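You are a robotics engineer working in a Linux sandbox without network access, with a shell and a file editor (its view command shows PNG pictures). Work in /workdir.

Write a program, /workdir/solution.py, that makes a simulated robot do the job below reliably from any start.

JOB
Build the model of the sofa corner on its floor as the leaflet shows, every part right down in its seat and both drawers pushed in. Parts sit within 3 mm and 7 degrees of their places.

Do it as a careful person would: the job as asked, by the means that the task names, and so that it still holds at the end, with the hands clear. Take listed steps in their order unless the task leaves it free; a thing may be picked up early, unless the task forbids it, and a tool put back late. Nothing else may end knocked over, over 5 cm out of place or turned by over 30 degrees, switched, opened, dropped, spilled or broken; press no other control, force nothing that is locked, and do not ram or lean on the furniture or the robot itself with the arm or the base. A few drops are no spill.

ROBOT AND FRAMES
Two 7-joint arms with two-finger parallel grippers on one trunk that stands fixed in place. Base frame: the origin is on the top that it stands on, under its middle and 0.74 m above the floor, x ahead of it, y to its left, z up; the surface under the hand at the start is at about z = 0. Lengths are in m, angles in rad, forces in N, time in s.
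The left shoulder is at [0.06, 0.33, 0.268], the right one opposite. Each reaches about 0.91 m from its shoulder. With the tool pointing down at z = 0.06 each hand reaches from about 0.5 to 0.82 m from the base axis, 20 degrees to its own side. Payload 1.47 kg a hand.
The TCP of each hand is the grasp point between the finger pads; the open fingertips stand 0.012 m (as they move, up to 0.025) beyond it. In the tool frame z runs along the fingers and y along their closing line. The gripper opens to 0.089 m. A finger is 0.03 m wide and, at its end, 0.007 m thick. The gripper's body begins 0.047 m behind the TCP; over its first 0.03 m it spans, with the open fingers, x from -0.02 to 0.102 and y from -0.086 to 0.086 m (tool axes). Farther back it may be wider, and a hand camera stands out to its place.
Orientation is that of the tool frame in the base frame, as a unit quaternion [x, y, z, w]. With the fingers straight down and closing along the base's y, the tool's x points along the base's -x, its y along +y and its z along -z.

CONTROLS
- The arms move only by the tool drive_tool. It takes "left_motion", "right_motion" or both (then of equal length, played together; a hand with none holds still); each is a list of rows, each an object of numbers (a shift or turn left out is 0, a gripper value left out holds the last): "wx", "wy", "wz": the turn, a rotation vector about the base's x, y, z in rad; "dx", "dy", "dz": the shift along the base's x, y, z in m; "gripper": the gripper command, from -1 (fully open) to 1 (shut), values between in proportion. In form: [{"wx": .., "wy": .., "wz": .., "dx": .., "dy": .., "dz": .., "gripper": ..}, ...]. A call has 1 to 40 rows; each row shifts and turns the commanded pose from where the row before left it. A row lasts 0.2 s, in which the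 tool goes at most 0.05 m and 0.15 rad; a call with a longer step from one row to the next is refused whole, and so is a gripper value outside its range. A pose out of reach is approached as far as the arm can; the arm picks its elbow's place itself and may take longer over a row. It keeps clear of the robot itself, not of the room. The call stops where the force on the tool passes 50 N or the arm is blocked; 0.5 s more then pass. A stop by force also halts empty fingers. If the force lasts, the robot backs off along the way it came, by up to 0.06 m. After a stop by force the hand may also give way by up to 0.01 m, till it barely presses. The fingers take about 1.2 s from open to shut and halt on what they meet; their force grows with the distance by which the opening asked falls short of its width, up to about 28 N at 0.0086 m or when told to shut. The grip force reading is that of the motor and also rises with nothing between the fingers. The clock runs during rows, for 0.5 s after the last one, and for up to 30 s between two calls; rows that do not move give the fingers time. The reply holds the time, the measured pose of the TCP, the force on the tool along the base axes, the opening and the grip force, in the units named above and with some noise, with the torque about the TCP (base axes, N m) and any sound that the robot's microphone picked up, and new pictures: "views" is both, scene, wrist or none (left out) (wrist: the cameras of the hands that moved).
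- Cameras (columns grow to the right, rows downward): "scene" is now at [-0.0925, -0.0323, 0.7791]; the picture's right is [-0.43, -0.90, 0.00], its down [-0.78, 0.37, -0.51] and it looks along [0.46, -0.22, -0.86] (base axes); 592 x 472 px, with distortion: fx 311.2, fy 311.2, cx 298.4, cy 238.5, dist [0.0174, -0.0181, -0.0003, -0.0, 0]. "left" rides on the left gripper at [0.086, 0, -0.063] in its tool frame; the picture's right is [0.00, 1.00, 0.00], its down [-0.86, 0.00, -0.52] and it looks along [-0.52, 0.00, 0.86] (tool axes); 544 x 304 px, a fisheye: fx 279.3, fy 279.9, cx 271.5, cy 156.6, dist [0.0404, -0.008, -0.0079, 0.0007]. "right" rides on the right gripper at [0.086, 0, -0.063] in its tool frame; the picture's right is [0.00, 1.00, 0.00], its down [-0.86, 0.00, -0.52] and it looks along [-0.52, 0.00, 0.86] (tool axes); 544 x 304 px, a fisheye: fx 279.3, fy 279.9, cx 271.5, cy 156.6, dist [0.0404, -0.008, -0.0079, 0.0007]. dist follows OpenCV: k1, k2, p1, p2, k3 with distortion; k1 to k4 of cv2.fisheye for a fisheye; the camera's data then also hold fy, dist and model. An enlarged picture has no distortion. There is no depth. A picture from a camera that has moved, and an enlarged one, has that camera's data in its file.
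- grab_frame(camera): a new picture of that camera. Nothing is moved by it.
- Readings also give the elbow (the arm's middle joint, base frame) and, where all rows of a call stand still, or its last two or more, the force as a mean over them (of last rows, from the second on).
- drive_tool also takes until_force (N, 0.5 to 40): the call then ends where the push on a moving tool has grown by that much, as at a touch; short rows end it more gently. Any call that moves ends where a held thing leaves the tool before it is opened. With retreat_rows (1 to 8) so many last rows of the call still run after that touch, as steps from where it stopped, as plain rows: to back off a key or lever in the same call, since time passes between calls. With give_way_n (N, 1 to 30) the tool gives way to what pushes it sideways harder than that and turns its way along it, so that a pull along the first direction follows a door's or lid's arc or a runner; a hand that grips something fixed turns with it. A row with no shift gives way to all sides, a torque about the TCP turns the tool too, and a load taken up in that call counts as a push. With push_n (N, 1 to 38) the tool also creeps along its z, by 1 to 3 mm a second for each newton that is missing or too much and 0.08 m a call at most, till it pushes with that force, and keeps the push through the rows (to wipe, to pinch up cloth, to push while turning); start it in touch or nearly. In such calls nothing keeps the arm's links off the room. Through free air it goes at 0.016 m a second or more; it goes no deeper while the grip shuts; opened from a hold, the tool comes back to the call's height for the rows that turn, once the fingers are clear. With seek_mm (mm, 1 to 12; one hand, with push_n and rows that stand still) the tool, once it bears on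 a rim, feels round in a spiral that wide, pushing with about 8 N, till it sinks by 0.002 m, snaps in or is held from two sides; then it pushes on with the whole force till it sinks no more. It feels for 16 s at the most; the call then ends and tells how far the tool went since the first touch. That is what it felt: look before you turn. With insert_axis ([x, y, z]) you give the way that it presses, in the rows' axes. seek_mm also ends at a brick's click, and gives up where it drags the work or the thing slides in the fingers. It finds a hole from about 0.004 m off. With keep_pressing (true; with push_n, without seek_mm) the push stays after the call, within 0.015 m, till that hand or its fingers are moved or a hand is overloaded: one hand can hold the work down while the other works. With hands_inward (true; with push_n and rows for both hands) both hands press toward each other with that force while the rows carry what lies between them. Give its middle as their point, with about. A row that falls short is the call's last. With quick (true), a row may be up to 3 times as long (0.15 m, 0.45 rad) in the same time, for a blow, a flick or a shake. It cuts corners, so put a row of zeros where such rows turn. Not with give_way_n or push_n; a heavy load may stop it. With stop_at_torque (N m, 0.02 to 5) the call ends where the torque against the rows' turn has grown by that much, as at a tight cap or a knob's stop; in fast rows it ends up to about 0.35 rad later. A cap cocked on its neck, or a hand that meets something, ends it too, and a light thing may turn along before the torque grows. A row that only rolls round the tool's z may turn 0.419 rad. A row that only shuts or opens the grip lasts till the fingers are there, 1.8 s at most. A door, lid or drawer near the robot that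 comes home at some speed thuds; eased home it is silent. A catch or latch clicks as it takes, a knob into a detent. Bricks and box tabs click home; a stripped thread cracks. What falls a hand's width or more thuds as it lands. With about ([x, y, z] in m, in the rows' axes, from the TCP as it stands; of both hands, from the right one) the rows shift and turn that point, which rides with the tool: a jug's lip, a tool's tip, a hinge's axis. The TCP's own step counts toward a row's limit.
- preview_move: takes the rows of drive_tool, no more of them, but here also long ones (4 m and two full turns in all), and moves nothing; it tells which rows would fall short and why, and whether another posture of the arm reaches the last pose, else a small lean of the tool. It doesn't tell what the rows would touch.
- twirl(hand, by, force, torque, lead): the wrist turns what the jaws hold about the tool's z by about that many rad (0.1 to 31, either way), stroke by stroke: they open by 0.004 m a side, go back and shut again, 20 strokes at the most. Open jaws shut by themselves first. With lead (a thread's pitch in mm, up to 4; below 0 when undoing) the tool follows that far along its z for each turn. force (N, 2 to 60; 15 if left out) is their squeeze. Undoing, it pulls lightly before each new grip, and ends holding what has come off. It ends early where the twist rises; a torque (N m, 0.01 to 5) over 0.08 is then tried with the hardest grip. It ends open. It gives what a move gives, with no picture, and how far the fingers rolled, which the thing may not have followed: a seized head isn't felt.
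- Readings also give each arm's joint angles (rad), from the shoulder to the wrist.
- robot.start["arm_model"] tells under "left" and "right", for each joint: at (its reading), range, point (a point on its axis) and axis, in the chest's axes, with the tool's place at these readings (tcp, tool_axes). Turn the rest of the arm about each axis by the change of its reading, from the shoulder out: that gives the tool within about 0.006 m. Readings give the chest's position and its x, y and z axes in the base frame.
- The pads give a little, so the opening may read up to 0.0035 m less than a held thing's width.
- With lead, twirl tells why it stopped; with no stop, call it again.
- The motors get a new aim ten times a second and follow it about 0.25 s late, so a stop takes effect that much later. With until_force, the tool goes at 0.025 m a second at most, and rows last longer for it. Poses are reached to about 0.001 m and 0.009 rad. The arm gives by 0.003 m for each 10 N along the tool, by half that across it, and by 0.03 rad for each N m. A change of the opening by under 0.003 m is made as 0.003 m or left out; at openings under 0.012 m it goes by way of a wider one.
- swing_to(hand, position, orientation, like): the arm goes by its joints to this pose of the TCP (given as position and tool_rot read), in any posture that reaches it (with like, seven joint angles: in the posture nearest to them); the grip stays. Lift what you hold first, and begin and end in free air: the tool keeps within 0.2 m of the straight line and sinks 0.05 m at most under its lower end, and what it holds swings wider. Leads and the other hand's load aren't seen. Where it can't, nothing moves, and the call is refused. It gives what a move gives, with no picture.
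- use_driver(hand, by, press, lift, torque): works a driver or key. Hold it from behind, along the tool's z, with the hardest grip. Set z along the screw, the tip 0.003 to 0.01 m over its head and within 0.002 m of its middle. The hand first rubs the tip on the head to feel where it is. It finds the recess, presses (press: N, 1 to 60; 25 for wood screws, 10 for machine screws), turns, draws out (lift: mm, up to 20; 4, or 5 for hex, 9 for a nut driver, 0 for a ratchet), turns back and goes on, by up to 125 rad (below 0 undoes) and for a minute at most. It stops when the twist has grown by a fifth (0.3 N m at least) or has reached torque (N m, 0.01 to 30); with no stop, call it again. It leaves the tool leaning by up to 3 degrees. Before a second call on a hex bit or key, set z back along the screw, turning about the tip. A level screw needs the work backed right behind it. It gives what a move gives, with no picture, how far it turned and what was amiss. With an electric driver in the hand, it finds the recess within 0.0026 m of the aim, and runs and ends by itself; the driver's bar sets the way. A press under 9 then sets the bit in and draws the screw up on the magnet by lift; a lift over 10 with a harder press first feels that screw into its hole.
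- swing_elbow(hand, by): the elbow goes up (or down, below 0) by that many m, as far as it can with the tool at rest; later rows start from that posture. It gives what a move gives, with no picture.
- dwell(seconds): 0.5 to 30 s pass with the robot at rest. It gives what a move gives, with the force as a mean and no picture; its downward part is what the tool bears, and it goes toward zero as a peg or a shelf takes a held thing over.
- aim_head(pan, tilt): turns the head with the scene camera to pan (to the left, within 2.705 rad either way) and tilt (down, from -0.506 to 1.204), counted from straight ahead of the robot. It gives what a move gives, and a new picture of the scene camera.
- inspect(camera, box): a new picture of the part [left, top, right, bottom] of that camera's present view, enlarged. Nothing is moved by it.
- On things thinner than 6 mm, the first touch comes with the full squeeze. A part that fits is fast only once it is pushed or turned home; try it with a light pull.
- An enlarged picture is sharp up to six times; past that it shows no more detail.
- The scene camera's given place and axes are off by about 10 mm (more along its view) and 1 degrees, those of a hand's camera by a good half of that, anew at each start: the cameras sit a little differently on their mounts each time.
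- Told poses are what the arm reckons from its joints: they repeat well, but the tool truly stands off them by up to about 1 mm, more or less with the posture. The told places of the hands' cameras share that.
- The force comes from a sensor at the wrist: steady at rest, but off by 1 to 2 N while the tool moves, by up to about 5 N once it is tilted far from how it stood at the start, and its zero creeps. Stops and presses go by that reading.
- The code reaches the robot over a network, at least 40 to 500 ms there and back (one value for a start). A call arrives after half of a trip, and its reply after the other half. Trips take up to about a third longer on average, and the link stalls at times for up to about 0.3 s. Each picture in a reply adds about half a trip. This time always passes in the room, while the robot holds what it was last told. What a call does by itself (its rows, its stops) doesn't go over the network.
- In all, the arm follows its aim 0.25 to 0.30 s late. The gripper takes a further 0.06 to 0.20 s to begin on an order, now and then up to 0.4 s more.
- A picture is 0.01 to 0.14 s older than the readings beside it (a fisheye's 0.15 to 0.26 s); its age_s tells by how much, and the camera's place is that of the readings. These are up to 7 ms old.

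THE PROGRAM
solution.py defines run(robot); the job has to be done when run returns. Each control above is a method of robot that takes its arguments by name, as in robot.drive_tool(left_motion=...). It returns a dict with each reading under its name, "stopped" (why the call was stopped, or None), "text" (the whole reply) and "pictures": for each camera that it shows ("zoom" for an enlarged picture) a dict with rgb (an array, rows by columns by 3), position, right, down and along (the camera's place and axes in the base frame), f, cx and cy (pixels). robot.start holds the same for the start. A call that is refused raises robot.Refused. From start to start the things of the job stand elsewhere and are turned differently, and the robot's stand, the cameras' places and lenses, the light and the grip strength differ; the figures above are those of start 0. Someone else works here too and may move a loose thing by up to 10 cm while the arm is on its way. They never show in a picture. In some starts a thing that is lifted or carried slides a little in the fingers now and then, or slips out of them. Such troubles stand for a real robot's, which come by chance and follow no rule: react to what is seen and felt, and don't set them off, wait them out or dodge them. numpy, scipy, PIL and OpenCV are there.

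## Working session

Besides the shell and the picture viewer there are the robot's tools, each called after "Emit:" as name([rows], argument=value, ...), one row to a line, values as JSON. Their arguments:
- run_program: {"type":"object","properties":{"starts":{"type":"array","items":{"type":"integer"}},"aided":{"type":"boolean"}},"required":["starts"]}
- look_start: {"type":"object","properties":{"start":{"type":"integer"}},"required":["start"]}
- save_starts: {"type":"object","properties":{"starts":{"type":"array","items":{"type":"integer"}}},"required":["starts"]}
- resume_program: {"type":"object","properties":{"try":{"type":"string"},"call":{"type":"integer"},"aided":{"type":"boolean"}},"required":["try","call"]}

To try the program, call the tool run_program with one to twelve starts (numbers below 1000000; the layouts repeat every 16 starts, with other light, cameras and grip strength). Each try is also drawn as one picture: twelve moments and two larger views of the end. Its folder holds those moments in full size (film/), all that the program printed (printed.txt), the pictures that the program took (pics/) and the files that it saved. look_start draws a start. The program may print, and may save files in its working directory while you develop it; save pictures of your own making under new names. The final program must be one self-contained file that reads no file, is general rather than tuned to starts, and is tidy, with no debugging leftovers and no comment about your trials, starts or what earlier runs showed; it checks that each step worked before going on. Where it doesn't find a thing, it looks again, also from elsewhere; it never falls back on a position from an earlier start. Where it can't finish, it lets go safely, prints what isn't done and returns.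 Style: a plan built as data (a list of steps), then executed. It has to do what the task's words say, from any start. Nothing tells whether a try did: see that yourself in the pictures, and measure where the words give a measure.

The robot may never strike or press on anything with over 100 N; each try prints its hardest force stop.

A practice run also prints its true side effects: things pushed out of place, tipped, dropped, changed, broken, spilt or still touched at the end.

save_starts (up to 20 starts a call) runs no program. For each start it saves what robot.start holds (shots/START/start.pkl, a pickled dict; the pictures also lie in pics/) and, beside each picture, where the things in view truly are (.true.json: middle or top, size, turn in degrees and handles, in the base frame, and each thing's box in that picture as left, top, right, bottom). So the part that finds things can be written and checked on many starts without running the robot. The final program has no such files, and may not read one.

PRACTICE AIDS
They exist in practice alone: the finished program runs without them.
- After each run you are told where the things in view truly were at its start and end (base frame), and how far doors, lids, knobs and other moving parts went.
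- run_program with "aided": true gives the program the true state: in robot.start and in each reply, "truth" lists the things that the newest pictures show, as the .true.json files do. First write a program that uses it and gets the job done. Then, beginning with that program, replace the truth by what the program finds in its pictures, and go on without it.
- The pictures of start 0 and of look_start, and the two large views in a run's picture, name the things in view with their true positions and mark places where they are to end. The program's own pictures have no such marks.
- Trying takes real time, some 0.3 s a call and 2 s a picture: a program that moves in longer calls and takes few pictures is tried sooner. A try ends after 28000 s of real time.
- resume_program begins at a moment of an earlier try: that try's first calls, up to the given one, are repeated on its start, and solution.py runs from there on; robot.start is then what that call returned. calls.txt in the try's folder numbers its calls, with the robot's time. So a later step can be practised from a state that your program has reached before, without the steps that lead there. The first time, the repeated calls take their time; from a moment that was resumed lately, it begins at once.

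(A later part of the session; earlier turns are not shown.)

Emit:
run_program(starts=[55,58,64,68])

```text
start 55: the program ran to its end; ended at 459 s after 266 calls; force stops 0; side effects: none; picture: runs/050_start55/film.png
truly, at the start (base frame, m): model sofa leg middle [0.132, 0.116, 0.02], turned -154.0 degrees; model sofa leg middle [0.066, 0.191, 0.02], turned -37.0 degrees; model sofa leg middle [0.361, 0.408, 0.02], turned 96.0 degrees; model sofa leg middle [0.291, 0.448, 0.02], turned -87.0 degrees; model sofa base middle [0.312, 0.247, 0.012], turned -105.0 degrees; model seat pad middle [0.472, 0.45, 0.007], turned -102.0 degrees; model armrest middle [0.23, 0.389, 0.016], turned 135.0 degrees; model seat pad middle [0.464, 0.115, 0.007], turned 88.0 degrees; model armrest middle [0.361, 0.475, 0.016], turned 30.0 degrees; model sofa back middle [0.541, 0.295, 0.025], turned -142.0 degrees; model table trestle middle [0.128, -0.142, 0.025], turned -92.0 degrees; model table trestle middle [0.185, -0.335, 0.025], turned -69.0 degrees; model table top middle [0.307, -0.302, 0.005], turned -83.0 degrees; model lampshade middle [0.254, -0.481, 0.014], turned -132.0 degrees; model sideboard middle [0.394, -0.325, 0.039], turned -100.0 degrees; model drawer middle [0.349, -0.449, 0.01], turned -81.0 degrees
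truly, at the end (base frame, m): model sofa leg middle [0.132, 0.116, 0.02], turned -154.0 degrees; model sofa leg middle [0.066, 0.191, 0.02], turned -37.0 degrees; model sofa leg middle [0.361, 0.408, 0.02], turned 96.0 degrees; model sofa leg middle [0.291, 0.448, 0.02], turned -87.0 degrees; model sofa base middle [0.312, 0.247, 0.012], turned -105.0 degrees; model seat pad middle [0.472, 0.45, 0.007], turned -102.0 degrees; model armrest middle [0.23, 0.389, 0.016], turned 135.0 degrees; model seat pad middle [0.464, 0.115, 0.007], turned 88.0 degrees; model armrest middle [0.361, 0.475, 0.016], turned 30.0 degrees; model sofa back middle [0.541, 0.295, 0.025], turned -142.0 degrees; model table trestle middle [0.128, -0.142, 0.025], turned -92.0 degrees; model table trestle middle [0.185, -0.335, 0.025], turned -69.0 degrees; model table top middle [0.307, -0.302, 0.005], turned -83.0 degrees; model lamp stand middle [0.1, -0.427, 0.056], turned -54.0 degrees; model lampshade middle [0.254, -0.481, 0.014], turned -132.0 degrees; model sideboard middle [0.394, -0.325, 0.039], turned -100.0 degrees
left 5 [0.27 0.33 0.24 0.15 0.15]
right 6 [0.13 0.38 0.3  0.27 0.25 0.15]
280 s
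The model is built.

start 58: the program ran to its end; ended at 667 s after 381 calls; force stops 0; side effects: none; picture: runs/050_start58/film.png
truly, at the start (base frame, m): model sofa leg middle [0.063, -0.155, 0.02], turned 144.0 degrees; model sofa leg middle [0.151, -0.295, 0.006], turned 125.0 degrees; model sofa leg middle [0.421, 0.041, 0.02], turned 147.0 degrees; model sofa leg middle [0.108, 0.111, 0.02], turned 60.0 degrees; model sofa base middle [0.34, 0.08, 0.012], turned -92.0 degrees; model seat pad middle [0.445, 0.187, 0.007], turned -106.0 degrees; model armrest middle [0.347, 0.23, 0.016], turned 27.0 degrees; model seat pad middle [0.475, -0.251, 0.007], turned -67.0 degrees; model armrest middle [0.171, 0.205, 0.016], turned 137.0 degrees; model sofa back middle [0.479, 0.024, 0.025], turned 80.0 degrees; model table trestle middle [0.115, -0.404, 0.025], turned -94.0 degrees; model table trestle middle [0.194, -0.55, 0.025], turned -78.0 degrees; model table top middle [0.297, -0.508, 0.005], turned -97.0 degrees; model lamp stand middle [0.409, -0.779, 0.056], turned 57.0 degrees; model lampshade middle [0.141, -0.706, 0.014], turned 153.0 degrees; model sideboard middle [0.1, -0.571, 0.039], turned 70.0 degrees
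truly, at the end (base frame, m): model sofa leg middle [0.063, -0.155, 0.02], turned 144.0 degrees; model sofa leg middle [0.151, -0.295, 0.006], turned 125.0 degrees; model sofa leg middle [0.421, 0.041, 0.02], turned 147.0 degrees; model sofa leg middle [0.108, 0.111, 0.02], turned 60.0 degrees; model sofa base middle [0.34, 0.08, 0.012], turned -92.0 degrees; model seat pad middle [0.445, 0.187, 0.007], turned -106.0 degrees; model armrest middle [0.347, 0.23, 0.016], turned 27.0 degrees; model seat pad middle [0.475, -0.251, 0.007], turned -67.0 degrees; model armrest middle [0.171, 0.205, 0.016], turned 137.0 degrees; model sofa back middle [0.479, 0.024, 0.025], turned 80.0 degrees; model table trestle middle [0.115, -0.404, 0.025], turned -94.0 degrees; model table trestle middle [0.194, -0.55, 0.025], turned -78.0 degrees; model table top middle [0.297, -0.508, 0.005], turned -97.0 degrees; model lamp stand middle [0.409, -0.779, 0.056], turned 57.0 degrees; model lampshade middle [0.141, -0.706, 0.014], turned 153.0 degrees; model sideboard middle [0.1, -0.571, 0.039], turned 70.0 degrees
left 5 [0.37 0.52 0.23 0.34 0.2 ]
right 6 [0.17 0.57 0.39 0.2  0.37 0.29]
350 s
The model is built.

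start 64: the program ran to its end; ended at 508 s after 267 calls; force stops 0; side effects: none; picture: runs/050_start64/film.png
truly, at the start (base frame, m): model sofa leg middle [0.103, -0.178, 0.02], turned -41.0 degrees; model sofa leg middle [0.363, -0.011, 0.02], turned -155.0 degrees; model sofa leg middle [0.365, 0.296, 0.02], turned -65.0 degrees; model sofa leg middle [0.581, 0.06, 0.02], turned -95.0 degrees; model sofa base middle [0.294, 0.036, 0.012], turned -88.0 degrees; model seat pad middle [0.435, 0.094, 0.007], turned -94.0 degrees; model armrest middle [0.161, 0.176, 0.016], turned -69.0 degrees; model seat pad middle [0.44, 0.01, 0.007], turned -35.0 degrees; model armrest middle [0.265, 0.18, 0.016], turned -81.0 degrees; model sofa back middle [0.452, -0.23, 0.025], turned -90.0 degrees; model table trestle middle [0.134, -0.47, 0.025], turned -86.0 degrees; model table trestle middle [0.209, -0.496, 0.025], turned -58.0 degrees; model table top middle [0.13, -0.715, 0.005], turned -74.0 degrees; model lamp stand middle [0.374, -0.65, 0.056], turned 41.0 degrees; model lampshade middle [0.143, -0.549, 0.014], turned 105.0 degrees; model sideboard middle [0.328, -0.55, 0.039], turned 128.0 degrees
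truly, at the end (base frame, m): model sofa leg middle [0.103, -0.178, 0.02], turned -41.0 degrees; model sofa leg middle [0.363, -0.011, 0.02], turned -155.0 degrees; model sofa leg middle [0.365, 0.296, 0.02], turned -65.0 degrees; model sofa leg middle [0.581, 0.06, 0.02], turned -95.0 degrees; model sofa base middle [0.294, 0.036, 0.012], turned -88.0 degrees; model seat pad middle [0.435, 0.094, 0.007], turned -94.0 degrees; model armrest middle [0.161, 0.176, 0.016], turned -69.0 degrees; model seat pad middle [0.44, 0.01, 0.007], turned -35.0 degrees; model armrest middle [0.265, 0.18, 0.016], turned -81.0 degrees; model sofa back middle [0.452, -0.23, 0.025], turned -90.0 degrees; model table trestle middle [0.134, -0.47, 0.025], turned -86.0 degrees; model table trestle middle [0.209, -0.496, 0.025], turned -58.0 degrees; model table top middle [0.13, -0.715, 0.005], turned -74.0 degrees; model lamp stand middle [0.374, -0.65, 0.056], turned 41.0 degrees; model lampshade middle [0.143, -0.549, 0.014], turned 105.0 degrees; model sideboard middle [0.328, -0.55, 0.039], turned 128.0 degrees
left 5 [0.37 0.41 0.28 0.15 0.18]
right 6 [0.24 0.75 0.27 0.22 0.2  0.09]
290 s
The model is built.

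start 68: the program ran to its end; ended at 400 s after 257 calls; force stops 0; side effects: none; picture: runs/050_start68/film.png
truly, at the start (base frame, m): model sofa leg middle [0.425, 0.297, 0.02], turned 161.0 degrees; model sofa leg middle [0.332, 0.465, 0.02], turned -76.0 degrees; model sofa leg middle [0.435, 0.361, 0.02], turned -34.0 degrees; model sofa leg middle [0.161, 0.322, 0.02], turned -122.0 degrees; model sofa base middle [0.318, 0.351, 0.012], turned -103.0 degrees; model seat pad middle [0.206, 0.516, 0.007], turned 77.0 degrees; model armrest middle [0.29, 0.507, 0.016], turned 122.0 degrees; model seat pad middle [0.133, 0.204, 0.007], turned -151.0 degrees; model armrest middle [0.473, 0.117, 0.016], turned 160.0 degrees; model sofa back middle [0.508, 0.452, 0.025], turned 88.0 degrees; model table trestle middle [0.153, -0.095, 0.025], turned -75.0 degrees; model table trestle middle [0.208, -0.25, 0.025], turned -94.0 degrees; model table top middle [0.069, -0.144, 0.005], turned 99.0 degrees; model lamp stand middle [0.234, -0.205, 0.056], turned -166.0 degrees; model lampshade middle [0.361, -0.447, 0.014], turned -4.0 degrees; model sideboard middle [0.477, -0.032, 0.039], turned 89.0 degrees
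truly, at the end (base frame, m): model sofa leg middle [0.425, 0.297, 0.02], turned 161.0 degrees; model sofa leg middle [0.332, 0.465, 0.02], turned -76.0 degrees; model sofa leg middle [0.435, 0.361, 0.02], turned -34.0 degrees; model sofa leg middle [0.161, 0.322, 0.02], turned -122.0 degrees; model sofa base middle [0.318, 0.351, 0.012], turned -103.0 degrees; model seat pad middle [0.206, 0.516, 0.007], turned 77.0 degrees; model armrest middle [0.29, 0.507, 0.016], turned 122.0 degrees; model seat pad middle [0.133, 0.204, 0.007], turned -151.0 degrees; model armrest middle [0.473, 0.117, 0.016], turned 160.0 degrees; model sofa back middle [0.508, 0.452, 0.025], turned 88.0 degrees; model table trestle middle [0.153, -0.095, 0.025], turned -75.0 degrees; model table trestle middle [0.208, -0.25, 0.025], turned -94.0 degrees; model table top middle [0.069, -0.144, 0.005], turned 99.0 degrees; model lamp stand middle [0.234, -0.205, 0.056], turned -166.0 degrees; model lampshade middle [0.361, -0.447, 0.014], turned -4.0 degrees; model sideboard middle [0.477, -0.032, 0.039], turned 89.0 degrees
right 6 [0.17 0.1  0.16 0.15 0.19 0.14]
left 4 [0.15 0.1  0.2  0.11]
271 s
The model is built.
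```

```bash
cd /workdir; for s in 55 58 64 68; do echo "--- $s"; awk '/== window/{f=1} f' runs/050_start$s/log.txt | grep -E '^(try|insert|seek|held|slip|TROU|==|after)' | sed 's/  */ /g; s/ F \[.*\] tip/ tip/; s/ end \[.*\] tip/ tip/; s/ off .*//' | cut -c1-130 | head -24; done
```

```text
--- 55
== window t 209.80 193
held window [-0. 0.09 0.18 0.01 -3.74 -0.76] 0.99
try [0. 0.] at [0.5 0.6] stop False short 0.53 tip -11
try [0. 0.] at [-0.3 -0.2] stop False short 0.33 tip -9
try [0.7 0. ] at [-0.2 -0.3] stop False short 0.83 tip -11
try [-0.7 0. ] at [-0.5 -0.1] stop False short 0.23 tip -6
try [0. 0.8] at [1.5 1.4] stop False short 0.73 tip -14
try [ 0. -0.8] at [-1.4 -1.5] stop False short 0.53 tip -6
try [1.5 0. ] at [-0.6 -0.7] stop True short 2.73 tip -23
try [-1.5 0. ] at [-0.5 -0. ] stop False short 0.23 tip -6
try [0. 4.] at [3.7 3.8] stop True short 9.93 tip 43
held window [-0. -0.03 0.42 -0.02 46.22 0.73] 0.79 [-1.96 1. ] 0.85 [ 0.42 46.22] 1.00
insert False short -0.18
after [ 0.58 0.06 -0.11 -0.73 0.91 -0.48] 0.96 1.00
--- 58
== window t 425.50 272
held window [-0. -0.03 3.54 -0.03 -0.25 1.99] 0.53 [ 3.54 -0.25] 0.99
try [0. 0.] at [0.9 0.2] stop False short 0.37 tip -3
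try [0. 0.] at [0.7 0.8] stop False short 0.27 tip -5
try [0.7 0. ] at [-0.4 -0.4] stop False short 0.47 tip -5
try [-0.7 0. ] at [-0. -0.5] stop False short 0.57 tip -6
try [0. 0.8] at [ 0.4 -0.2] stop False short 0.47 tip -7
try [ 0. -0.8] at [-1.9 -1.9] stop True short 12.57 tip -26
try [1.5 0. ] at [0.1 0.4] stop False short 1.47 tip 0
try [-1.5 0. ] at [-0.9 -0.9] stop False short 0.27 tip -1
try [0. 4.] at [4.2 3.7] stop True short 12.87 tip -13
held window [ 0. -0.06 0.04 -0.02 -1.08 -0.3 ] 0.99
insert False short 0.22
after [-0.52 0.05 -0.01 -0.78 2.13 1.31] 0.99 1.00
--- 64
== window t 210.90 186
held window [ 0. -0.01 0.06 -0.03 -1.4 -1.15] 0.99
try [0. 0.] at [0.3 0.5] stop False short 0.90 tip -12
try [0. 0.] at [-0.7 -0.5] stop False short 1.00 tip -8
try [0.7 0. ] at [-0. -0.4] stop False short 1.00 tip -9
try [-0.7 0. ] at [0.6 0.8] stop True short 1.00 tip -5
try [0. 0.8] at [0.1 0.2] stop False short 0.90 tip -3
try [ 0. -0.8] at [ 0.1 -0.3] stop False short 1.00 tip -9
try [1.5 0. ] at [0.5 0.7] stop True short 1.00 tip -12
try [-1.5 0. ] at [1.4 1. ] stop False short 1.00 tip -5
try [0. 4.] at [4.7 4.3] stop True short 10.60 tip -54
held window [ 0. -0.04 -0.71 0.01 -73.18 -3.87] 0.51 [ 2.63 -0.43] 0.89 [ -0.71 -73.18] 0.99
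insert True short 6.63
held window [ 0. 0.07 -0.02 0.07 0.8 -0.2 ] 0.99
insert True short 5.68
held window [-0. 0. 4.31 0.01 0.63 0.68] 0.64 [4.31 0.63] 0.99
insert True short 7.42
held window [ 0. 0.07 -0. 0.03 0.33 -0.15] 0.99
insert False short 1.03
after [-0.29 -0.21 -0.07 2.5 5.17 0.5 ] 0.99 1.00
--- 68
== window t 176.20 190
held window [-0. 0.13 0.04 3.37 -1.3 -1.3 ] 0.99
try [0. 0.] at [0.5 1.7] stop False short 0.68 tip -14
try [0. 0.] at [0. 0.1] stop False short 0.58 tip -18
try [0.7 0. ] at [0.8 0.9] stop False short 1.58 tip -26
try [-0.7 0. ] at [-0.1 0.2] stop False short 0.58 tip -20
try [0. 0.8] at [0.3 0.4] stop False short 0.48 tip -18
try [ 0. -0.8] at [-0.9 -0.8] stop False short 0.58 tip -14
try [1.5 0. ] at [-0.1 0. ] stop True short 2.78 tip -21
try [-1.5 0. ] at [-0.1 -0.6] stop False short 0.48 tip -27
try [0. 4.] at [4.4 3.9] stop True short 10.48 tip 22
held window [ 0. 0.12 0.02 0.53 0.49 -4.34] 0.92
insert False short 0.57
after [ 0.48 -0.03 -0.16 0.49 0.69 -3.77] 0.99 1.00
```

```bash
cd /workdir; for s in 55 58 60 69 68; do echo "--- $s"; awk '/== window/{exit} {print}' runs/046_start$s/log.txt | grep -vE '^(floor|review|carrier|faint|neighbour|preview)' | grep -B5 -A2 TROUBLE | sed 's/  */ /g' | cut -c1-140 | head -48; done
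```

```text
--- 55
insert True short 8.85 off [ 0.85 0.92 8.85 1.21 -2.17 -4.2 ] [2.6 0.1 0.3]
held trestle [-0.02 -0. 0.02 0.82 -0.77 0.42] 0.90
insert True short 9.09 off [-0.95 -0.56 9.09 1.73 -1.24 5.72] [0.4 0.4 0. ]
seek [-0.55 -0.86 2.19 9.83 -9.54 14.07] None
held trestle [ 0.07 0.16 -3.05 0.49 -114.52 1.92] 0.44 [-0.75 0.24] 0.50 [ -3.05 -114.52] 0.57
TROUBLE the trestle has shifted in the fingers
== left trestle t 667.90 722
held trestle [ 0.34 0.08 -3.88 -1.41 200.71 1.37] 0.47 [0.12 0.41] 0.48 [ -3.88 200.71] 0.78
set down [ 0.06 -0.76 5.27 -2.53 -10.78 -3.92]
TROUBLE the trestle may have toppled
== left trestle t 681.00 728
found trestle [ 184.39 -334.58 25. ] [0. 0. 1.] 109.92 ([0.44, 0.7, 0.51], 0.9)
== left trestle t 713.40 772
seat L trestle from [ 127. -142. 25.] w48 t-0/-0 m9/5 h[0, 0, 17] so22 to [246.12 12.37 20. ] [0. 0. 1.]
look trestle [0.86 0.45 0. ] -0.15 0.65 1.00
TROUBLE the trestle is not where it was seen
== left trestle t 737.30 784
found trestle [ 127.75 -142.2 25. ] [0. 0. 1.] 87.89 ([0.55, 0.56, 0.62], 0.79)
--- 58
held leg [-0.02 -0.04 0.06 -0.12 -1.48 0.02] 0.98
insert False short -0.51 off [-0.01 0.01 -0.51 -1.23 -1.78 -0.26] [ 0. -0.2 2.2]
after [-0.07 0.54 -0.33 -4.59 3.46 -0. ] 0.95 0.75
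== rear right leg t 280.60 464
seat L leg from [ 64. -155. 20.] w13 t-0/-0 m9/9 h[0, 0, 18] so22 to [ 356.89 -286.41 20. ] [0. 0. 1.]
TROUBLE the leg has been moved
== rear right leg t 303.90 480
found leg [ 150.92 -295.34 6.16] [-0. 0.99 0.11] 118.32 ([0.31, 0.33, 0.4], 0.73)
--
held leg [-0.03 -0.04 0.01 0.35 -0.9 0.01] 0.99
insert False short 0.11 off [-0. -0.13 0.11 2.47 2.23 -0.9 ] [-1.3 1.9 3.5]
after [ 0.48 -0.23 -0.18 -2.58 1.82 -0. ] 0.98 0.75
== front right leg t 537.30 590
None None to None None
TROUBLE the leg can't be taken as it was seen
== front right leg t 537.30 629
found leg [ 150.94 -295.39 6.16] [-0. 0.99 0.11] 118.22 ([0.25, 0.27, 0.39], 0.74)
--
set down L leg from [ 151. -295. 6.] w13 t-19/-19 m9/9 h[0, -2, 23] so14 to [ 80.62 -150. 4.01] [ 0. -0.99 0.11]
look leg [-1.19 -0.6 0. ] 0.05 0.96 1.00
grip 12.50 13.00 [ 0.35 -0.02 -0.39 0.21 -5.68 6.53] -0.11 0.94 0.69
held leg [ -0.26 -0.05 0.51 0.05 239.04 -0.22] 0.38 [-1. -0.2] 0.38 [ 0.51 239.04] 0.72
set down [ 0.29 -0.04 0.79 -1.88 -0.74 0.56]
TROUBLE the leg may have toppled
== front right leg t 760.50 910
found leg [ 99.04 -150.3 6.16] [-0. 0.99 0.11] 90.43 ([0.18, 0.27, 0.36, 0.28, 0.32], 0.77)
--
grip 17.20 16.90 [ 0.08 0.05 0.04 -1.26 0.11 1.31] 0.00 0.99 0.57
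held armrest [-0.03 -0.1 0.06 0.27 0.05 -0.66] 0.97
held armrest [ 0.07 0. 0.09 -0.02 0.58 -0.04] 1.00
insert True short -0.37 off [ 0.66 0.32 -0.37 3.78 0.86 0.48] [0. 0.5 0.7]
after [-0.16 -2.1 -0.49 1.87 0.32 5.55] 1.00 0.54
TROUBLE the armrest is not clearly seen in its seat
== right armrest t 1159.70 1129
at seat armrest [ 2.08 -0.22 -0.55 -13.17 3.46 0.29] 0.87 1.00
--
look trestle [-0.9 -0.17 0. ] 0.41 0.90 1.00
grip 47.90 48.00 [-0.09 0.09 -0.02 0.34 -5.05 2.46] -0.13 0.79 0.85
held trestle [-0.05 -0.14 0.04 0.02 -0.39 -0.16] 0.82 [ 0.15 -0.42] 0.82 [0.16 8.72] 0.82
insert False short 0.79 off [ 0.25 -0.63 0.79 3.29 0.03 4.3 ] [-0.6 1.3 3.7]
after [ 0.12 0.24 -0.16 -2.37 0.87 3.01] 0.69 0.84
TROUBLE the trestle is not clearly seen in its seat
== right trestle t 1417.80 1226
at seat trestle [ 0.36 -0.45 0.69 -11.59 2.47 1.05] 0.77 0.83
--- 60
top [ 0.78 1. -0.05 -0.01 0.01 0.66] 0.95 0.76
nose False [ 5.5 -0.19 0.97 -0.57 3.11 -1.41] [-0.5 0.9 -0.6] 0.67
borne False [-16.4 0.7 0.57 -0.57 3.11 -1.41] [-0.1 0. -0.4]
pushed False 10.50 [-9.7 0.5 0.47 -0.32 3.1 -3.39] [ 0. -0.2 -0.2]
after [ 0.11 -0.05 -0.03 0.3 -0.14 -0.92] 0.69 0.47
TROUBLE the drawer is not clearly seen in its seat
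== left drawer t 1066.90 1061
at seat drawer [-0.48 0.05 -0.42 -1.28 -0.82 3.08] 0.99 0.80
--- 69
held trestle [ 0.01 0.06 0.05 0.34 -0.14 0.62] 0.85 [ 0.1 -0.04] 0.85 [ 0.08 -0.26] 0.86
set down [-0.14 -0.34 -0.11 -1.9 1.1 1.01]
== right trestle t 700.60 728
seat L trestle from [310. 150. 25.] w48 t-30/-30 m9/5 h[-2, 0, 25] so22 to [ 196.16 -302.24 20. ] [0. 0. 1.]
look trestle [-1.14 -0.96 0. ] 0.35 0.71 1.00
TROUBLE the trestle is not where it was seen
== right trestle t 716.80 742
found trestle [308.79 149.47 25. ] [0. 0. 1.] 90.26 ([0.58, 0.6, 0.64], 0.76)
--- 68
held leg [-0.02 0.02 -0.02 -0.19 -0.16 0.01] 0.63 [-0.03 -0.2 ] 0.63 [ -0.57 -102.52] 0.94
insert False short -0.25 off [ 0.34 -0.39 -0.25 2.02 -6.29 1.94] [ 2.5 -0.8 1.3]
after [-0.07 -0.06 -0.2 -0.54 -1.34 0. ] 0.89 0.74
== sofa base t 331.10 583
seat L base from [317. 350. 12.] w58 t0/0 m9/9 h[0, 0, 3] so19 to [340.26 79.88 52. ] [0. 0. 1.]
TROUBLE the base has been moved
== sofa base t 340.90 588
found base [394.18 388.05 11.9 ] [-0. -0. 1.] -100.17 ([0.78, 0.86, 0.85], 0.94)
--
insert True short 0.30 off [ 0.77 0.02 0.3 -2.4 1.71 0.91] [-0.1 -0.1 0.5]
after [ -0.54 -1.24 0.41 -1.67 -12.15 -1.97] 0.92 1.00
== right seat pad t 450.10 664
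seat R pad from [134. 204. 7.] w41 t-15/-15 m9/9 h[12, 0, 7] so20 to [332.16 47.15 68. ] [0. 0. 1.]
look pad [-1.06 0.57 0. ] 0.03 0.99 1.00
TROUBLE the right hand can't reach the pad that way
== right seat pad t 465.20 671
seat R pad from [133. 204. 7.] w41 t15/15 m9/9 h[12, 0, 7] so20 to [332.16 47.15 68. ] [0. 0. 1.]
look pad [0.07 0.37 0. ] 0.09 0.98 1.00
TROUBLE the right hand can't reach the pad that way
== right seat pad t 478.20 678
seat L pad from [133. 205. 7.] w41 t45/45 m9/9 h[-7, 0, 13] so20 to [332.16 47.15 68. ] [0. 0. 1.]
--
look trestle [-0.72 0.48 0. ] 0.08 0.83 1.00
grip 47.90 48.00 [ 0.08 -0.05 -0.07 0.99 -2.4 -3.9 ] 0.05 0.85 0.87
held trestle [-0.07 -0.03 0.06 -0.26 -2.84 1.59] 0.80 [ 0.15 -2.8 ] 0.80 [ 0.13 -12.66] 0.80
insert False short -0.01 off [ 0.38 -0.03 -0.01 -0.81 1.91 2.17] [-0.6 1.1 2.9]
after [-0.2 -0.27 -0.2 1.93 14.1 5.14] 0.67 0.84
TROUBLE the trestle is not clearly seen in its seat
== left trestle t 644.90 782
at seat trestle [ 0. -0.5 0.3 -19.36 2.39 0.35] 0.66 0.82
```

```bash
cd /workdir; grep -nE "say\(|show\(|mark\(|notes|LOG|\.info|\.views\b|ROOM\b|finish\(|clock\(|describe\(|print\(|faint" src/*.py | cut -c1-190
```

```text
src/e_robot.py:136:        if "fall short" in reply["text"]: say("preview", reply["text"][:400].replace("\n", "|"))
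src/fa_spot.py:155:    say("at seat", kind.name, best.x * 1e3, best.match, best.seen)
src/fa_spot.py:168:    say("caught", step_between(seat.pose, pose) * 1e3, found.match)
src/fa_spot.py:234:    thing.info = ([round(float(c),2) for c in contrasts], round(float(found.match), 2)); thing.views=views
src/fa_spot.py:250:    LOG.append((kind, [r for r in rated if clearance(r[1].blocks, taken) > -3 * MM]))
src/h_survey.py:49:            print(arm.name, len(views), np.round(np.array(misfits) * 1e3, 2))
src/h_survey.py:51:                print(f"The {arm.name} hand's camera could not be set right; that hand stays idle.")
src/h_survey.py:76:        say("leaflet", leaflet.middle * 1e3, result.match, result.seen)
src/h_survey.py:142:                say("faint", thing.kind.name, (thing.middle * 1e3).round(), np.array(contrasts))
src/h_survey.py:152:                say("neighbour", thing.kind.name, found.match, found.seen)
src/h_survey.py:159:        say("doubt", thing.kind.name, merit, yaw_of(seen.pose @ inv(thing.pose)) / DEG, seen.doubt)
src/h_survey.py:180:            show("again" + lost.kind.name.replace(" ", ""), t.view, [x for x in self.room.things if x.kind in STOCK and not x.seated][::-1])
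src/h_survey.py:193:            say("review", thing.kind.name, *(f"{r.match:.2f}/{r.seen:.2f}" for r in results), (found.middle - thing.middle) * 1e3)
src/h_survey.py:194:            faint = max((r.match for r in results if r.seen > 0.15), default=0) < (0.45 if thing.kind.mirrors else 0.7)
src/h_survey.py:195:            if len(showing) > 1 and (faint or norm(found.middle - thing.middle) > IN_PLACE + 0.5 * MM):
src/h_survey.py:198:            show("review", view, [thing for thing in self.room.things if thing.seated])
src/h_survey.py:207:                say("found", kind.name, thing.middle * 1e3, thing.pose[2, :3], yaw_of(thing.pose) / DEG, thing.info)
src/h_survey.py:217:        say("leaflet", (found.middle - leaflet.middle) * 1e3, result.match)
src/i_grasp.py:10:LEAST_ROOM = 1.4 * MM
src/i_grasp.py:89:            cost[np.minimum(room, low) < LEAST_ROOM] = np.inf
src/j_work.py:45:    notes = [best[1].match]
src/j_work.py:55:        notes += [moved[1].x[[2, 4]] * 1e3, moved[1].match]
src/j_work.py:56:    say("held", kind.name, best[1].x * 1e3, *notes)
src/j_work.py:68:        say("slip", carry.arm.gap * 1e3, carry.arm.rig.reading["stopped"], carry.thing.middle * 1e3)
src/j_work.py:99:        say("look", thing.kind.name, (found.middle - thing.middle) * 1e3, yaw_of(found.pose @ inv(thing.pose)) / DEG, result.match, result.seen)
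src/j_work.py:100:        show("look", view, [found])
src/j_work.py:110:            print(f"On the way to the {carry.thing.kind.name}: {trouble}.")
src/j_work.py:131:            say("stopped", step_between(carry.grasp, arm.tool) * 1e3, arm.force, arm.read("ft_torque"))
src/j_work.py:157:        say("grip", arm.gap * 1e3, carry.width * 1e3, result.x * 1e3, np.median(arm.centres) * 1e3, result.match, result.seen)
src/j_work.py:158:        show("grip", view, [Thing(thing.kind, view.tool @ inv(hold))])
src/j_work.py:178:            print(f"On the way with the {carry.thing.kind.name}: {trouble}.")
src/j_work.py:206:        say("set down", step_between(goal, arm.tool) * 1e3)
src/j_work.py:217:        say("floor", result.x * 1e3, result.spread[:3] * 1e3, result.match, result.seen)
src/j_work.py:222:            say("carrier", result.x * 1e3, result.spread[:3] * 1e3, result.match, result.seen)
src/j_work.py:234:        show("seat", view, [thing])
src/j_work.py:264:            say("insert", bool(stopped), "short", short * 1e3, "off", step_between(goal, arm.tool) * 1e3, arm.force)
src/j_work.py:269:                say("seek", step_between(goal, arm.tool) * 1e3, arm.rig.reading["stopped"])
src/j_work.py:293:        say("top", result.x * 1e3, result.match, result.seen)
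src/j_work.py:294:        show("top", view, [Thing(SIDEBOARD, sideboard.pose @ twist(result.x))])
src/j_work.py:317:        say("touch", (settled(carry.hold) - carry.hold)[2, 3] * 1e3)
src/j_work.py:321:        say("tilt", result.x * 1e3, result.spread[4] * 1e3, result.match)
src/j_work.py:322:        show("tilt", view, [Thing(DRAWER, view.tool @ inv(carry.hold))])
src/j_work.py:345:            say("nose", bool(stopped), step_between(mouth, arm.tool) * 1e3, arm.force, after is not None and step_between(before, after)[:3] @ way * 1e3)
src/j_work.py:361:            say("borne", bool(stopped), step_between(home, arm.tool) * 1e3, arm.force)
src/j_work.py:369:        say("pushed", bool(stopped), behind * 1e3, step_between(home, arm.tool) * 1e3, arm.force)
src/j_work.py:386:        say("after", result.x * 1e3, result.match, result.seen)
src/j_work.py:387:        show("after", view, [Thing(thing.kind, pose)])
src/k_plan.py:103:        say(carry and carry.purpose, carry and describe(carry), "to", carry and carry.landing[:3, 3] * 1e3, carry and carry.landing[2, :3])
src/k_plan.py:139:                print(f"{step.name}: it needs a closer look.")
src/k_plan.py:148:        mark(self, step)
src/k_plan.py:158:            print(f"{step.name}: {trouble}.")
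src/k_plan.py:159:            say("TROUBLE", trouble)
src/k_plan.py:185:                print(f"While withdrawing: {trouble}.")
src/k_plan.py:190:    ROOM[0] = builder.room
src/k_plan.py:194:        print(f"Stopped: {trouble}.")
src/k_plan.py:196:    finish(builder)
src/k_plan.py:198:    print(f"Not done: {undone}." if undone else "The model is built.")
```

```bash
cd /workdir; cat src/h_survey.py; sed -n 140,260p src/fa_spot.py
```

```text
# ---------------------------------------------------------------------------
# Looking round the table
# ---------------------------------------------------------------------------

STOCK = {WINDOW: 1, BASE: 1, BACK: 1, SIDEBOARD: 1, LEG_RACK: 1, TOP: 1, PAD: 2, ARMREST: 2, DRAWER: 2,
         STAND: 1, VASE: 1, SHADE: 1, TRESTLE: 2, LEG: 4}
HEAD_TILT = 1.04
CALIBRATION_VIEWS = (((-110, -90, 220), -2.4), ((110, -80, 230), -0.3), ((-20, 60, 220), 1.8),     # place over the floor, yaw
                     ((90, 30, 130), 0.8), ((-90, 10, 130), -1.3), ((0, -90, 120), -2.6))


class Surveyor:
    """Finds out what stands where."""

    def __init__(self, rig, room, mover):
        self.rig, self.room, self.mover = rig, room, mover

    def find_floor(self):
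        """Find the floor with the head camera."""
        self.mover.park_both()
        for pan in (0.0, -0.5, 0.5):
            view = self.rig.turn_head(pan, HEAD_TILT)
            guess = spot_floor(view, (0.35, 0), np.array([0.25, 0.55]), np.arange(0, 360, 3) * DEG)
            pose, found = sight_floor(self.rig.picture(apply(guess, FLOOR.shape.middle), 2.5), guess, 0.02, 4 * DEG)
            if found.match > 0.7:
                self.room.things.append(Thing(FLOOR, upright(*guess[:2, 3], 0, yaw_of(pose))))
                return
        raise Trouble("the model's floor is not to be seen")

    def calibrate_hands(self):
        """Set both hand cameras right by views of the floor from several sides."""
        floor, height = self.room.floor, (0, UNKNOWN_HEIGHT)
        (left, front, _), (right, rear, _) = FLOOR.shape.low / MM, FLOOR.shape.high / MM
        unknown = list(carried(floor.pose, [block((-900, left), (-400, 400), height), block((right, 900), (-400, 400), height),
                                            block((left, right), (rear, 400), height), block((left, right), (-400, front), height),
                                            block((-900, 900), (rear + 150, 400), (0, 900))]))
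        self.room.fixtures += unknown
        for arm in sorted(self.rig.arms, key=lambda a: -norm(a.chain.foot - floor.middle)):
            side, views = np.sign(arm.chain.foot[1]), []
            for (x, y, z), yaw in CALIBRATION_VIEWS:
                for nearer, higher in ((0, 0), (50, 0), (-60, 0), (100, 0), (100, 50), (170, 50), (240, 50)):
                    place = apply(floor.pose, np.array((side * (x - nearer), y, z + higher)) * MM)
                    if self.mover.visit(arm, pointing_down(place, side * yaw)):
                        views.append(arm.wide_picture())
                        break
            fix, pose, misfits = calibrate(views, floor.pose)
            print(arm.name, len(views), np.round(np.array(misfits) * 1e3, 2))
            if len(misfits) < 3 or np.median(misfits) > 1 * MM:
                print(f"The {arm.name} hand's camera could not be set right; that hand stays idle.")
                continue
            arm.fix, floor.pose, arm.table_tint = fix, pose, table_tint(views, pose)
        del self.room.fixtures[-len(unknown):]

    def calibrate_head(self):
        self.mover.park_both()
        floor, views, sightings = self.room.floor, [], []
        for pan in (0.4, 0.0, -0.4):
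            self.rig.turn_head(pan + np.arctan2(floor.middle[1], floor.middle[0] + 0.1), HEAD_TILT)
            views.append(self.rig.picture(floor.middle, 3))
            pose, found = sight_floor(views[-1], floor.pose, 0.04, 4 * DEG)
            if found.match > 0.7:
                sightings.append((views[-1].told, inv(views[-1].T) @ pose))
        if sightings:
            self.rig.head_fix = solve_fix(sightings, floor.pose, np.array([0.01] * 3 + [0.015] * 3 + [1e-5] * 3))[0]
        self.rig.table_tint = table_tint(views, floor.pose)

    def find_leaflet(self):
        """Find the leaflet on its stand behind the floor, and by it the wall."""
        near = self.room.floor.pose @ upright(0.05, 0.19)
        view = self.rig.turn_head(float(np.arctan2(near[1, 3], near[0, 3] + 0.1)), HEAD_TILT - 0.15)
        view.cover = self.robot_cover()
        guesses = [Thing(LEAFLET, near @ upright(x, y)) for x, y in grid((0.2, 0.05), (0.05, 0.05))]
        leaflet, result = max((refit(guess, [view], (), 0.032, 8 * DEG, (8, 5, 4)) for guess in guesses), key=lambda pair: pair[1].evidence)
        say("leaflet", leaflet.middle * 1e3, result.match, result.seen)
        self.room.things.append(leaflet)
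        self.room.add_wall(leaflet)

    def robot_cover(self, looking=None):
        """The robot's own links, as they hide the table from the head or from this arm's hand."""
        blocks = list(TRUNK)
        for arm in self.rig.arms:
            links, hand = arm.chain.links(arm.q)[0], carried(arm.tool, hand_blocks(arm.gap))
            blocks += [*links[:4], *hand[6:8]] if arm is looking else [*links, *hand]
        return as_cover(blocks)

    def head_views(self, places):
        self.mover.park_both()
        found, cover = [], self.robot_cover()
        for place in places:
            if not self.rig.head.holds(self.rig.head.project(np.array(place)), 110) or not found:
                self.rig.turn_head(float(np.arctan2(place[1], place[0] + 0.1)), HEAD_TILT)
            view = self.rig.picture(np.array(place), 3)
            view.cover = cover
            found.append(Tinted(view, self.rig.table_tint))
        return found

    def hand_view(self, arm):
        view = arm.wide_picture()
        view.cover += self.robot_cover(arm)
        error, found = floor_error(view, self.room.floor.pose, self.room.cover([self.room.floor]))
        if found.seen > 0.15 and found.match > 0.75:
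            view.T = inv(error) @ view.T
        return Tinted(view, arm.table_tint)

    def views_all_round(self, offset=0.0):
        """Views of the whole table from the head and from both hands; offset shifts the hands' viewpoints."""
        middle = self.room.floor.middle
        found = self.head_views([(x, middle[1] + y, 0) for y in (0.45, 0.15, -0.15, -0.45) for x in (0.18, 0.48)])
        for arm in self.mover.working_arms:
            for count, bearing in enumerate(np.arange(-1.4, 1.41, 0.35) + offset):
                above = arm.chain.forward(arm.chain.poised(bearing))[0][0][:3, 3]
                if abs(above[1] - middle[1]) < KIT_REACH + 0.05 and above[1] * np.sign(arm.chain.foot[1]) > -0.1:
                    inward = pointing_down(above, bearing + np.pi + 0.35 * (-1) ** count, -0.1)
                    outward = pointing_down(above, bearing, -0.2)
                    for tool in (inward, outward)[:2 - count % 2]:
                        if self.mover.visit(arm, tool):
                            found.append(self.hand_view(arm))
        return found

    def close_views(self, place, count, height=0.2):
        """Views of a place by the hands, from different sides."""
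        found, sides = [], []
        for arm in sorted(self.mover.working_arms, key=lambda a: abs(norm((place - a.chain.foot)[:2]) - 0.4) + 0.1 * a.parked):
            bearing = np.arctan2(*(place - arm.chain.foot)[1::-1])
            for tilt, turn in itertools.product((0.0, 0.35), (0, 2.1, -2.1, 1.05, -1.05, 2.8, -2.8)):
                back = (height + 0.063) * np.tan(0.45 + tilt) - 0.086 - 0.063 * np.sin(tilt)
                tool = pointing_down(apply(upright(*place[:2], height, bearing + turn), (-back, 0, 0)), bearing + turn, tilt)
                side = unit(arm.camera(tool)[:3, 3] - place)
                if len(found) < count and all(side @ other < 0.93 for other in sides) and self.mover.visit(arm, tool):
                    found.append(self.hand_view(arm))
                    sides.append(side)
        return found

    def absent(self, tinted):
        """The loose parts that these views should show and don't."""
        gone = []
        for thing in self.room.loose():
            contrasts = [c for c in (seen.contrast(thing, self.room.cover([thing])) for seen in tinted) if c is not None]
            if contrasts and max(contrasts) < 0.25:
                say("faint", thing.kind.name, (thing.middle * 1e3).round(), np.array(contrasts))
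            gone += [thing] * bool(contrasts and max(contrasts) < 0.06)
        return gone

    def knocked(self, lost, tinted):
        """The loose parts near a lost one whose outlines aren't where they were."""
        gone = []
        for thing in self.room.loose():
            if clearance(thing.blocks, lost.blocks, 0.1) < 0.06:
                found = refit(thing, [seen.view for seen in tinted], self.room.cover([thing]), 3 * MM, 2 * DEG, CLOSING[:3])[1]
                say("neighbour", thing.kind.name, found.match, found.seen)
                gone += [thing] * bool(found.seen > 0.5 and found.match < 0.5)
        return gone

    def settle_doubt(self, thing):
        """Tell the sides of a part apart by a closer look."""
        merit, seen = appraise(thing, self.close_views(thing.middle, 3, 0.17), self.room.cover([thing]), 5 * MM, thing.fallen, thing.fallen)
        say("doubt", thing.kind.name, merit, yaw_of(seen.pose @ inv(thing.pose)) / DEG, seen.doubt)
        thing.pose, thing.doubt = seen.pose if merit > 0.3 else thing.pose, False

    def look_again(self, lost, seat):
        """Find a part that has gone missing: in or on a seat, round where it was last known to be, or anywhere."""
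        self.room.forget([lost])
        self.room.losses.append(lost)
        tinted = self.close_views(lost.middle * (1, 1, 0.5), 3)
        self.room.forget(self.absent(tinted) + self.knocked(lost, tinted))
        views, cover, known = [seen.view for seen in tinted], self.room.cover(), self.room.of(lost.kind)
        near = seat is not None and norm(seat.pose[:3, 3] - lost.pose[:3, 3]) < 0.06
        caught, match = find_at_seat(lost.kind, seat, views, cover) if near else (None, 0.0)
        if match < CERTAIN:
            if sum(thing.kind is lost.kind for thing in self.room.losses) % 3 == 0:
                tinted += self.views_all_round(0.09)
            self.add_missing(tinted, True)
        rivals = [thing for thing in self.room.of(lost.kind) if thing not in known]
        if match > max([FAIR] + [refit_freely(thing, views, cover, (1 * MM, 0.01), CLOSING)[1].match for thing in rivals]):
            self.room.forget(rivals)
            self.room.things.append(caught)
        for k, t in enumerate(tinted):
            show("again" + lost.kind.name.replace(" ", ""), t.view, [x for x in self.room.things if x.kind in STOCK and not x.seated][::-1])
        self.add_missing(tinted, True)
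        self.take_stock(tinted)

    def unseated(self):
        """The seated parts that views of the model don't bear out."""
        floor, gone = self.room.floor, []
        views = [seen.view for x in (-0.07, 0.1) for seen in self.close_views(apply(floor.pose, (x, -0.02, 0.07)), 3, 0.24)]
        for thing in [thing for thing in self.room.things if thing.seated]:
            shape, cover = thing.kind.seated_shape, self.room.cover([thing])
            results = [refit_freely(thing, [view], cover, (1.5 * MM, 0.01), (2, 1.3, 1), shape)[1] for view in views]
            showing = [view for view, result in zip(views, results) if result.seen > 0.15]
            found = refit_freely(thing, showing, cover, (3 * MM, 0.03), CLOSING, shape)[0]
            say("review", thing.kind.name, *(f"{r.match:.2f}/{r.seen:.2f}" for r in results), (found.middle - thing.middle) * 1e3)
            faint = max((r.match for r in results if r.seen > 0.15), default=0) < (0.45 if thing.kind.mirrors else 0.7)
            if len(showing) > 1 and (faint or norm(found.middle - thing.middle) > IN_PLACE + 0.5 * MM):
                gone.append(thing)
        for view in views:
            show("review", view, [thing for thing in self.room.things if thing.seated])
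        return gone

    def missing(self):
        return {kind: count - len(self.room.of(kind)) for kind, count in STOCK.items() if count > len(self.room.of(kind))}

    def add_missing(self, tinted, fallen):
        for kind, count in self.missing().items():
            for thing in discover(kind, count, tinted, self.room, fallen):
                say("found", kind.name, thing.middle * 1e3, thing.pose[2, :3], yaw_of(thing.pose) / DEG, thing.info)
                rack = thing.pose @ inv(WINDOW.rests[0])
                if kind is WINDOW and abs(rack[2, 3]) < 3 * MM and rack[2, 2] > 0.99:
                    self.room.forget(self.room.of(WINDOW_RACK))
                    self.room.things.append(Thing(WINDOW_RACK, rack))

    def survey(self):
        """Take the first stock, and set the leaflet's place right by the same views."""
        tinted, leaflet = self.views_all_round(), self.room.of(LEAFLET)[0]
        found, result = refit(leaflet, [seen.view for seen in tinted], (), 0.012, 3 * DEG, (8, 5, 4))
        say("leaflet", (found.middle - leaflet.middle) * 1e3, result.match)
        leaflet.pose = found.pose
        self.add_missing(tinted, False)
        self.take_stock(tinted, False, (0.17, 0.09))

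    def take_stock(self, tinted=(), fallen=True, offsets=(0.0, 0.17)):
        """Find all parts of the kit, looking again from elsewhere for those not seen at first."""
        for offset in offsets:
            if self.missing():
                tinted = [*tinted, *self.views_all_round(offset)]
                self.add_missing(tinted, fallen)
        self.room.fence()

def refit_freely(thing, views, cover, slack, widths, shape=None):
    """The thing with all six freedoms fitted, turned about its middle; and the fit."""
    centre = frame(thing.middle)

    def pose(x):
        return centre @ twist(x) @ inv(centre) @ thing.pose

    found = fit(views, shape or thing.kind.shape, lambda v, x: inv(v.T) @ pose(x), np.zeros(6), np.repeat(slack, 3), cover, widths=widths)
    return Thing(thing.kind, pose(found.x)), found


def find_at_seat(kind, seat, views, cover):
    """A part as these views show it in a seat or, if that is clearly more like them, caught on its way in; and the match."""
    thing, best = refit_freely(Thing(kind, seat.pose), views, cover, (2 * MM, 0.03), CLOSING, kind.seated_shape)
    say("at seat", kind.name, best.x * 1e3, best.match, best.seen)
    if best.match >= CERTAIN:
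        return thing, best.match
    tip = 0.16 * (seat.entry[2] != 0)
    slack = np.array([3 * MM, 3 * MM, 3 * MM, 0.1, 0.1, 1e-6 if kind.turns == ROUND else 0.05])
    steps = grid((2 * MM, 1 * MM), (2 * MM, 1 * MM), (3 * MM, 1 * MM), (tip / 2, 0.02), (tip / 2, 0.02), (0, 1))
    search, fits = (steps, 4 * MM + tip * kind.shape.radius, 0.8 * MM), []
    backs = np.arange(3 * MM, norm(seat.entry) + 3 * MM, 5 * MM)
    for shape, back, (x, y) in itertools.product({kind.shape, kind.seated_shape}, backs, grid((tip, 0.16), (tip, 0.16))):
        start = shifted(seat.pose, -back * unit(seat.entry)) @ frame(turn=(x, y, 0))
        found = fit(views, shape, lambda v, x: inv(v.T) @ start @ twist(x), np.zeros(6), slack, cover, search, CLOSING[1:])
        fits.append((found, start @ twist(found.x)))
    found, pose = max(fits, key=lambda pair: pair[0].evidence)
    say("caught", step_between(seat.pose, pose) * 1e3, found.match)
    return (Thing(kind, pose), found.match) if found.match > best.match + 0.08 else (thing, best.match)


def proposals(kind, tinted, cover, supports):
    """Things of this kind, on the table or one of the supports, that would explain a patch of colour; with their scores."""
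    found = []
    rests = kind.rests if supports else kind.rests[:1 + len(kind.falls)]
    for seen, support, rest in itertools.product(tinted, [None, *supports], rests):
        model = Thing(kind, raised(rest, support.top if support else 0.0))
        likeness = seen.likeness(kind)
        sweep = 0 if spins_freely(model) else 360 if kind.turns != 2 or rest is not kind.rests[0] else 180
        for point in seen.patches(kind, model.middle[2], cover):
            if support and not support.lies_under(point):
                continue
            reach = int((0.8 if kind.mirrors else 0.5) * kind.shape.radius * seen.view.focal[0] / COARSE / norm(point - seen.view.eye)) + 3
            yaws = np.arange(0, sweep + 1, 10 if kind.shape.radius > 0.05 else 15) * DEG
            turned_ones = [Thing(kind, upright(0, 0, 0, yaw) @ model.pose) for yaw in yaws]
            found.append(max((seen.slide(Thing(kind, shifted(t.pose, point - t.middle)), likeness, reach) for t in turned_ones),
                             key=lambda pair: pair[0]))
    return sorted((pair for pair in found if pair[0] > 0.25), key=lambda pair: -pair[0])


def alike(a, b, reach, turn):
    """Whether two things of one kind stand much the same."""
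    if norm(a.middle - b.middle) > reach:
        return False
    agree = dot(a.pose[:3, :3].T, b.pose[:3, :3].T)
    return agree[2] > np.cos(turn) and (a.kind.turns == ROUND or np.abs(agree).min() > np.cos(turn))


def best_of(fits):
    """Of a thing and its look-alikes, each with its fit, the one that fits best; in doubt if another does nearly as well."""
    (thing, found), *rivals = sorted(fits, key=lambda pair: -pair[1].evidence)
    thing.doubt = any(found.evidence - rival.evidence < 0.12 for _, rival in rivals)
    return thing, found


def refit_leaning(thing, views, cover):
    """The thing fitted from leans to all sides; and the fit."""
    about = frame(thing.middle)
    leans = [about @ frame(turn=(x, y, 0)) @ inv(about) @ thing.pose for x, y in grid((0.3, 0.3), (0.3, 0.3))]
    fits = [refit_freely(Thing(thing.kind, pose), views, cover, (0.01, 0.4), (5, 4, 3, 2.5, 2, 1.3)) for pose in leans]
    best = max(fits, key=lambda pair: pair[1].evidence)[0]
    return best_of([refit_freely(twin, views, cover, (3 * MM, 0.1), CLOSING[:3]) for twin in (best, *look_alikes(best, True))])


def appraise(thing, tinted, cover, reach=10 * MM, fallen=False, leaning=False):
    """The thing fitted to the views that show it from different sides, and from 0 to 1 how well they bear it out."""
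    showing, sides = [], []
    for seen in sorted(tinted, key=lambda t: norm(t.view.project(thing.middle) / t.view.size - 0.5)):
        side = unit(seen.view.eye - thing.middle)
        if len(showing) < 5 and all(side @ other < 0.995 for other in sides) and seen.contrast(thing, cover) is not None:
            showing.append(seen)
            sides.append(side)
    if not showing:
        return 0.0, thing
    views = [seen.view for seen in showing]
    first = refit(thing, views, cover, reach, 12 * DEG, CLOSING[:3])
    thing, found = best_of([first, *(refit(twin, views, cover, 3 * MM, 2 * DEG, CLOSING[:3]) for twin in look_alikes(first[0], fallen))])
    if leaning and len(views) > 1 and found.match < 0.85:
        leant, better = refit_leaning(thing, views, cover)
        if better.match > found.match + 0.12:
            thing, found = leant, better
    thing.fallen = fallen
    contrasts = [seen.contrast(thing, cover) or 0.0 for seen in showing]
    thing.info = ([round(float(c),2) for c in contrasts], round(float(found.match), 2)); thing.views=views
    return np.mean(np.clip([*contrasts, 0.2], 0, 0.6)) / 0.6 * found.match ** 2, thing


def discover(kind, count, tinted, room, fallen=False):
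    """Add up to count things of this kind that the views show to the room."""
    cover, taken, tried, rated = room.cover(), room.filled(kind), [], []
    for _, thing in proposals(kind, tinted, cover, room.supports() if fallen else []):
        if len(tried) < 6 + 4 * count + 10 * fallen and not any(alike(thing, t, 7 * MM, 20 * DEG) for t in tried) \
                and clearance(thing.blocks, taken) > -8 * MM:
            tried.append(thing)
            merit, thing = appraise(thing, tinted, cover, fallen=fallen, leaning=fallen and len(tried) <= 4 * count + 2)
            aside = abs(apply(inv(room.floor.pose), thing.middle)[0])
            merit *= np.interp(aside, (KIT_REACH - 0.08, KIT_REACH), (1, 0.4)) * 0.7 ** max(room.times_lost(thing) - 1, 0)
            rated += [(merit * (1.0 if thing.pose[2, 2] > 0.9 or fallen else 0.6), thing)] * bool(merit > 0.15)
    found = []
    LOG.append((kind, [r for r in rated if clearance(r[1].blocks, taken) > -3 * MM]))
    for _, thing in sorted(rated, key=lambda pair: -pair[0]):
        if len(found) < count and clearance(thing.blocks, room.filled(kind)) > -3 * MM:
            found.append(thing)
            room.things.append(thing)
    return found
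```

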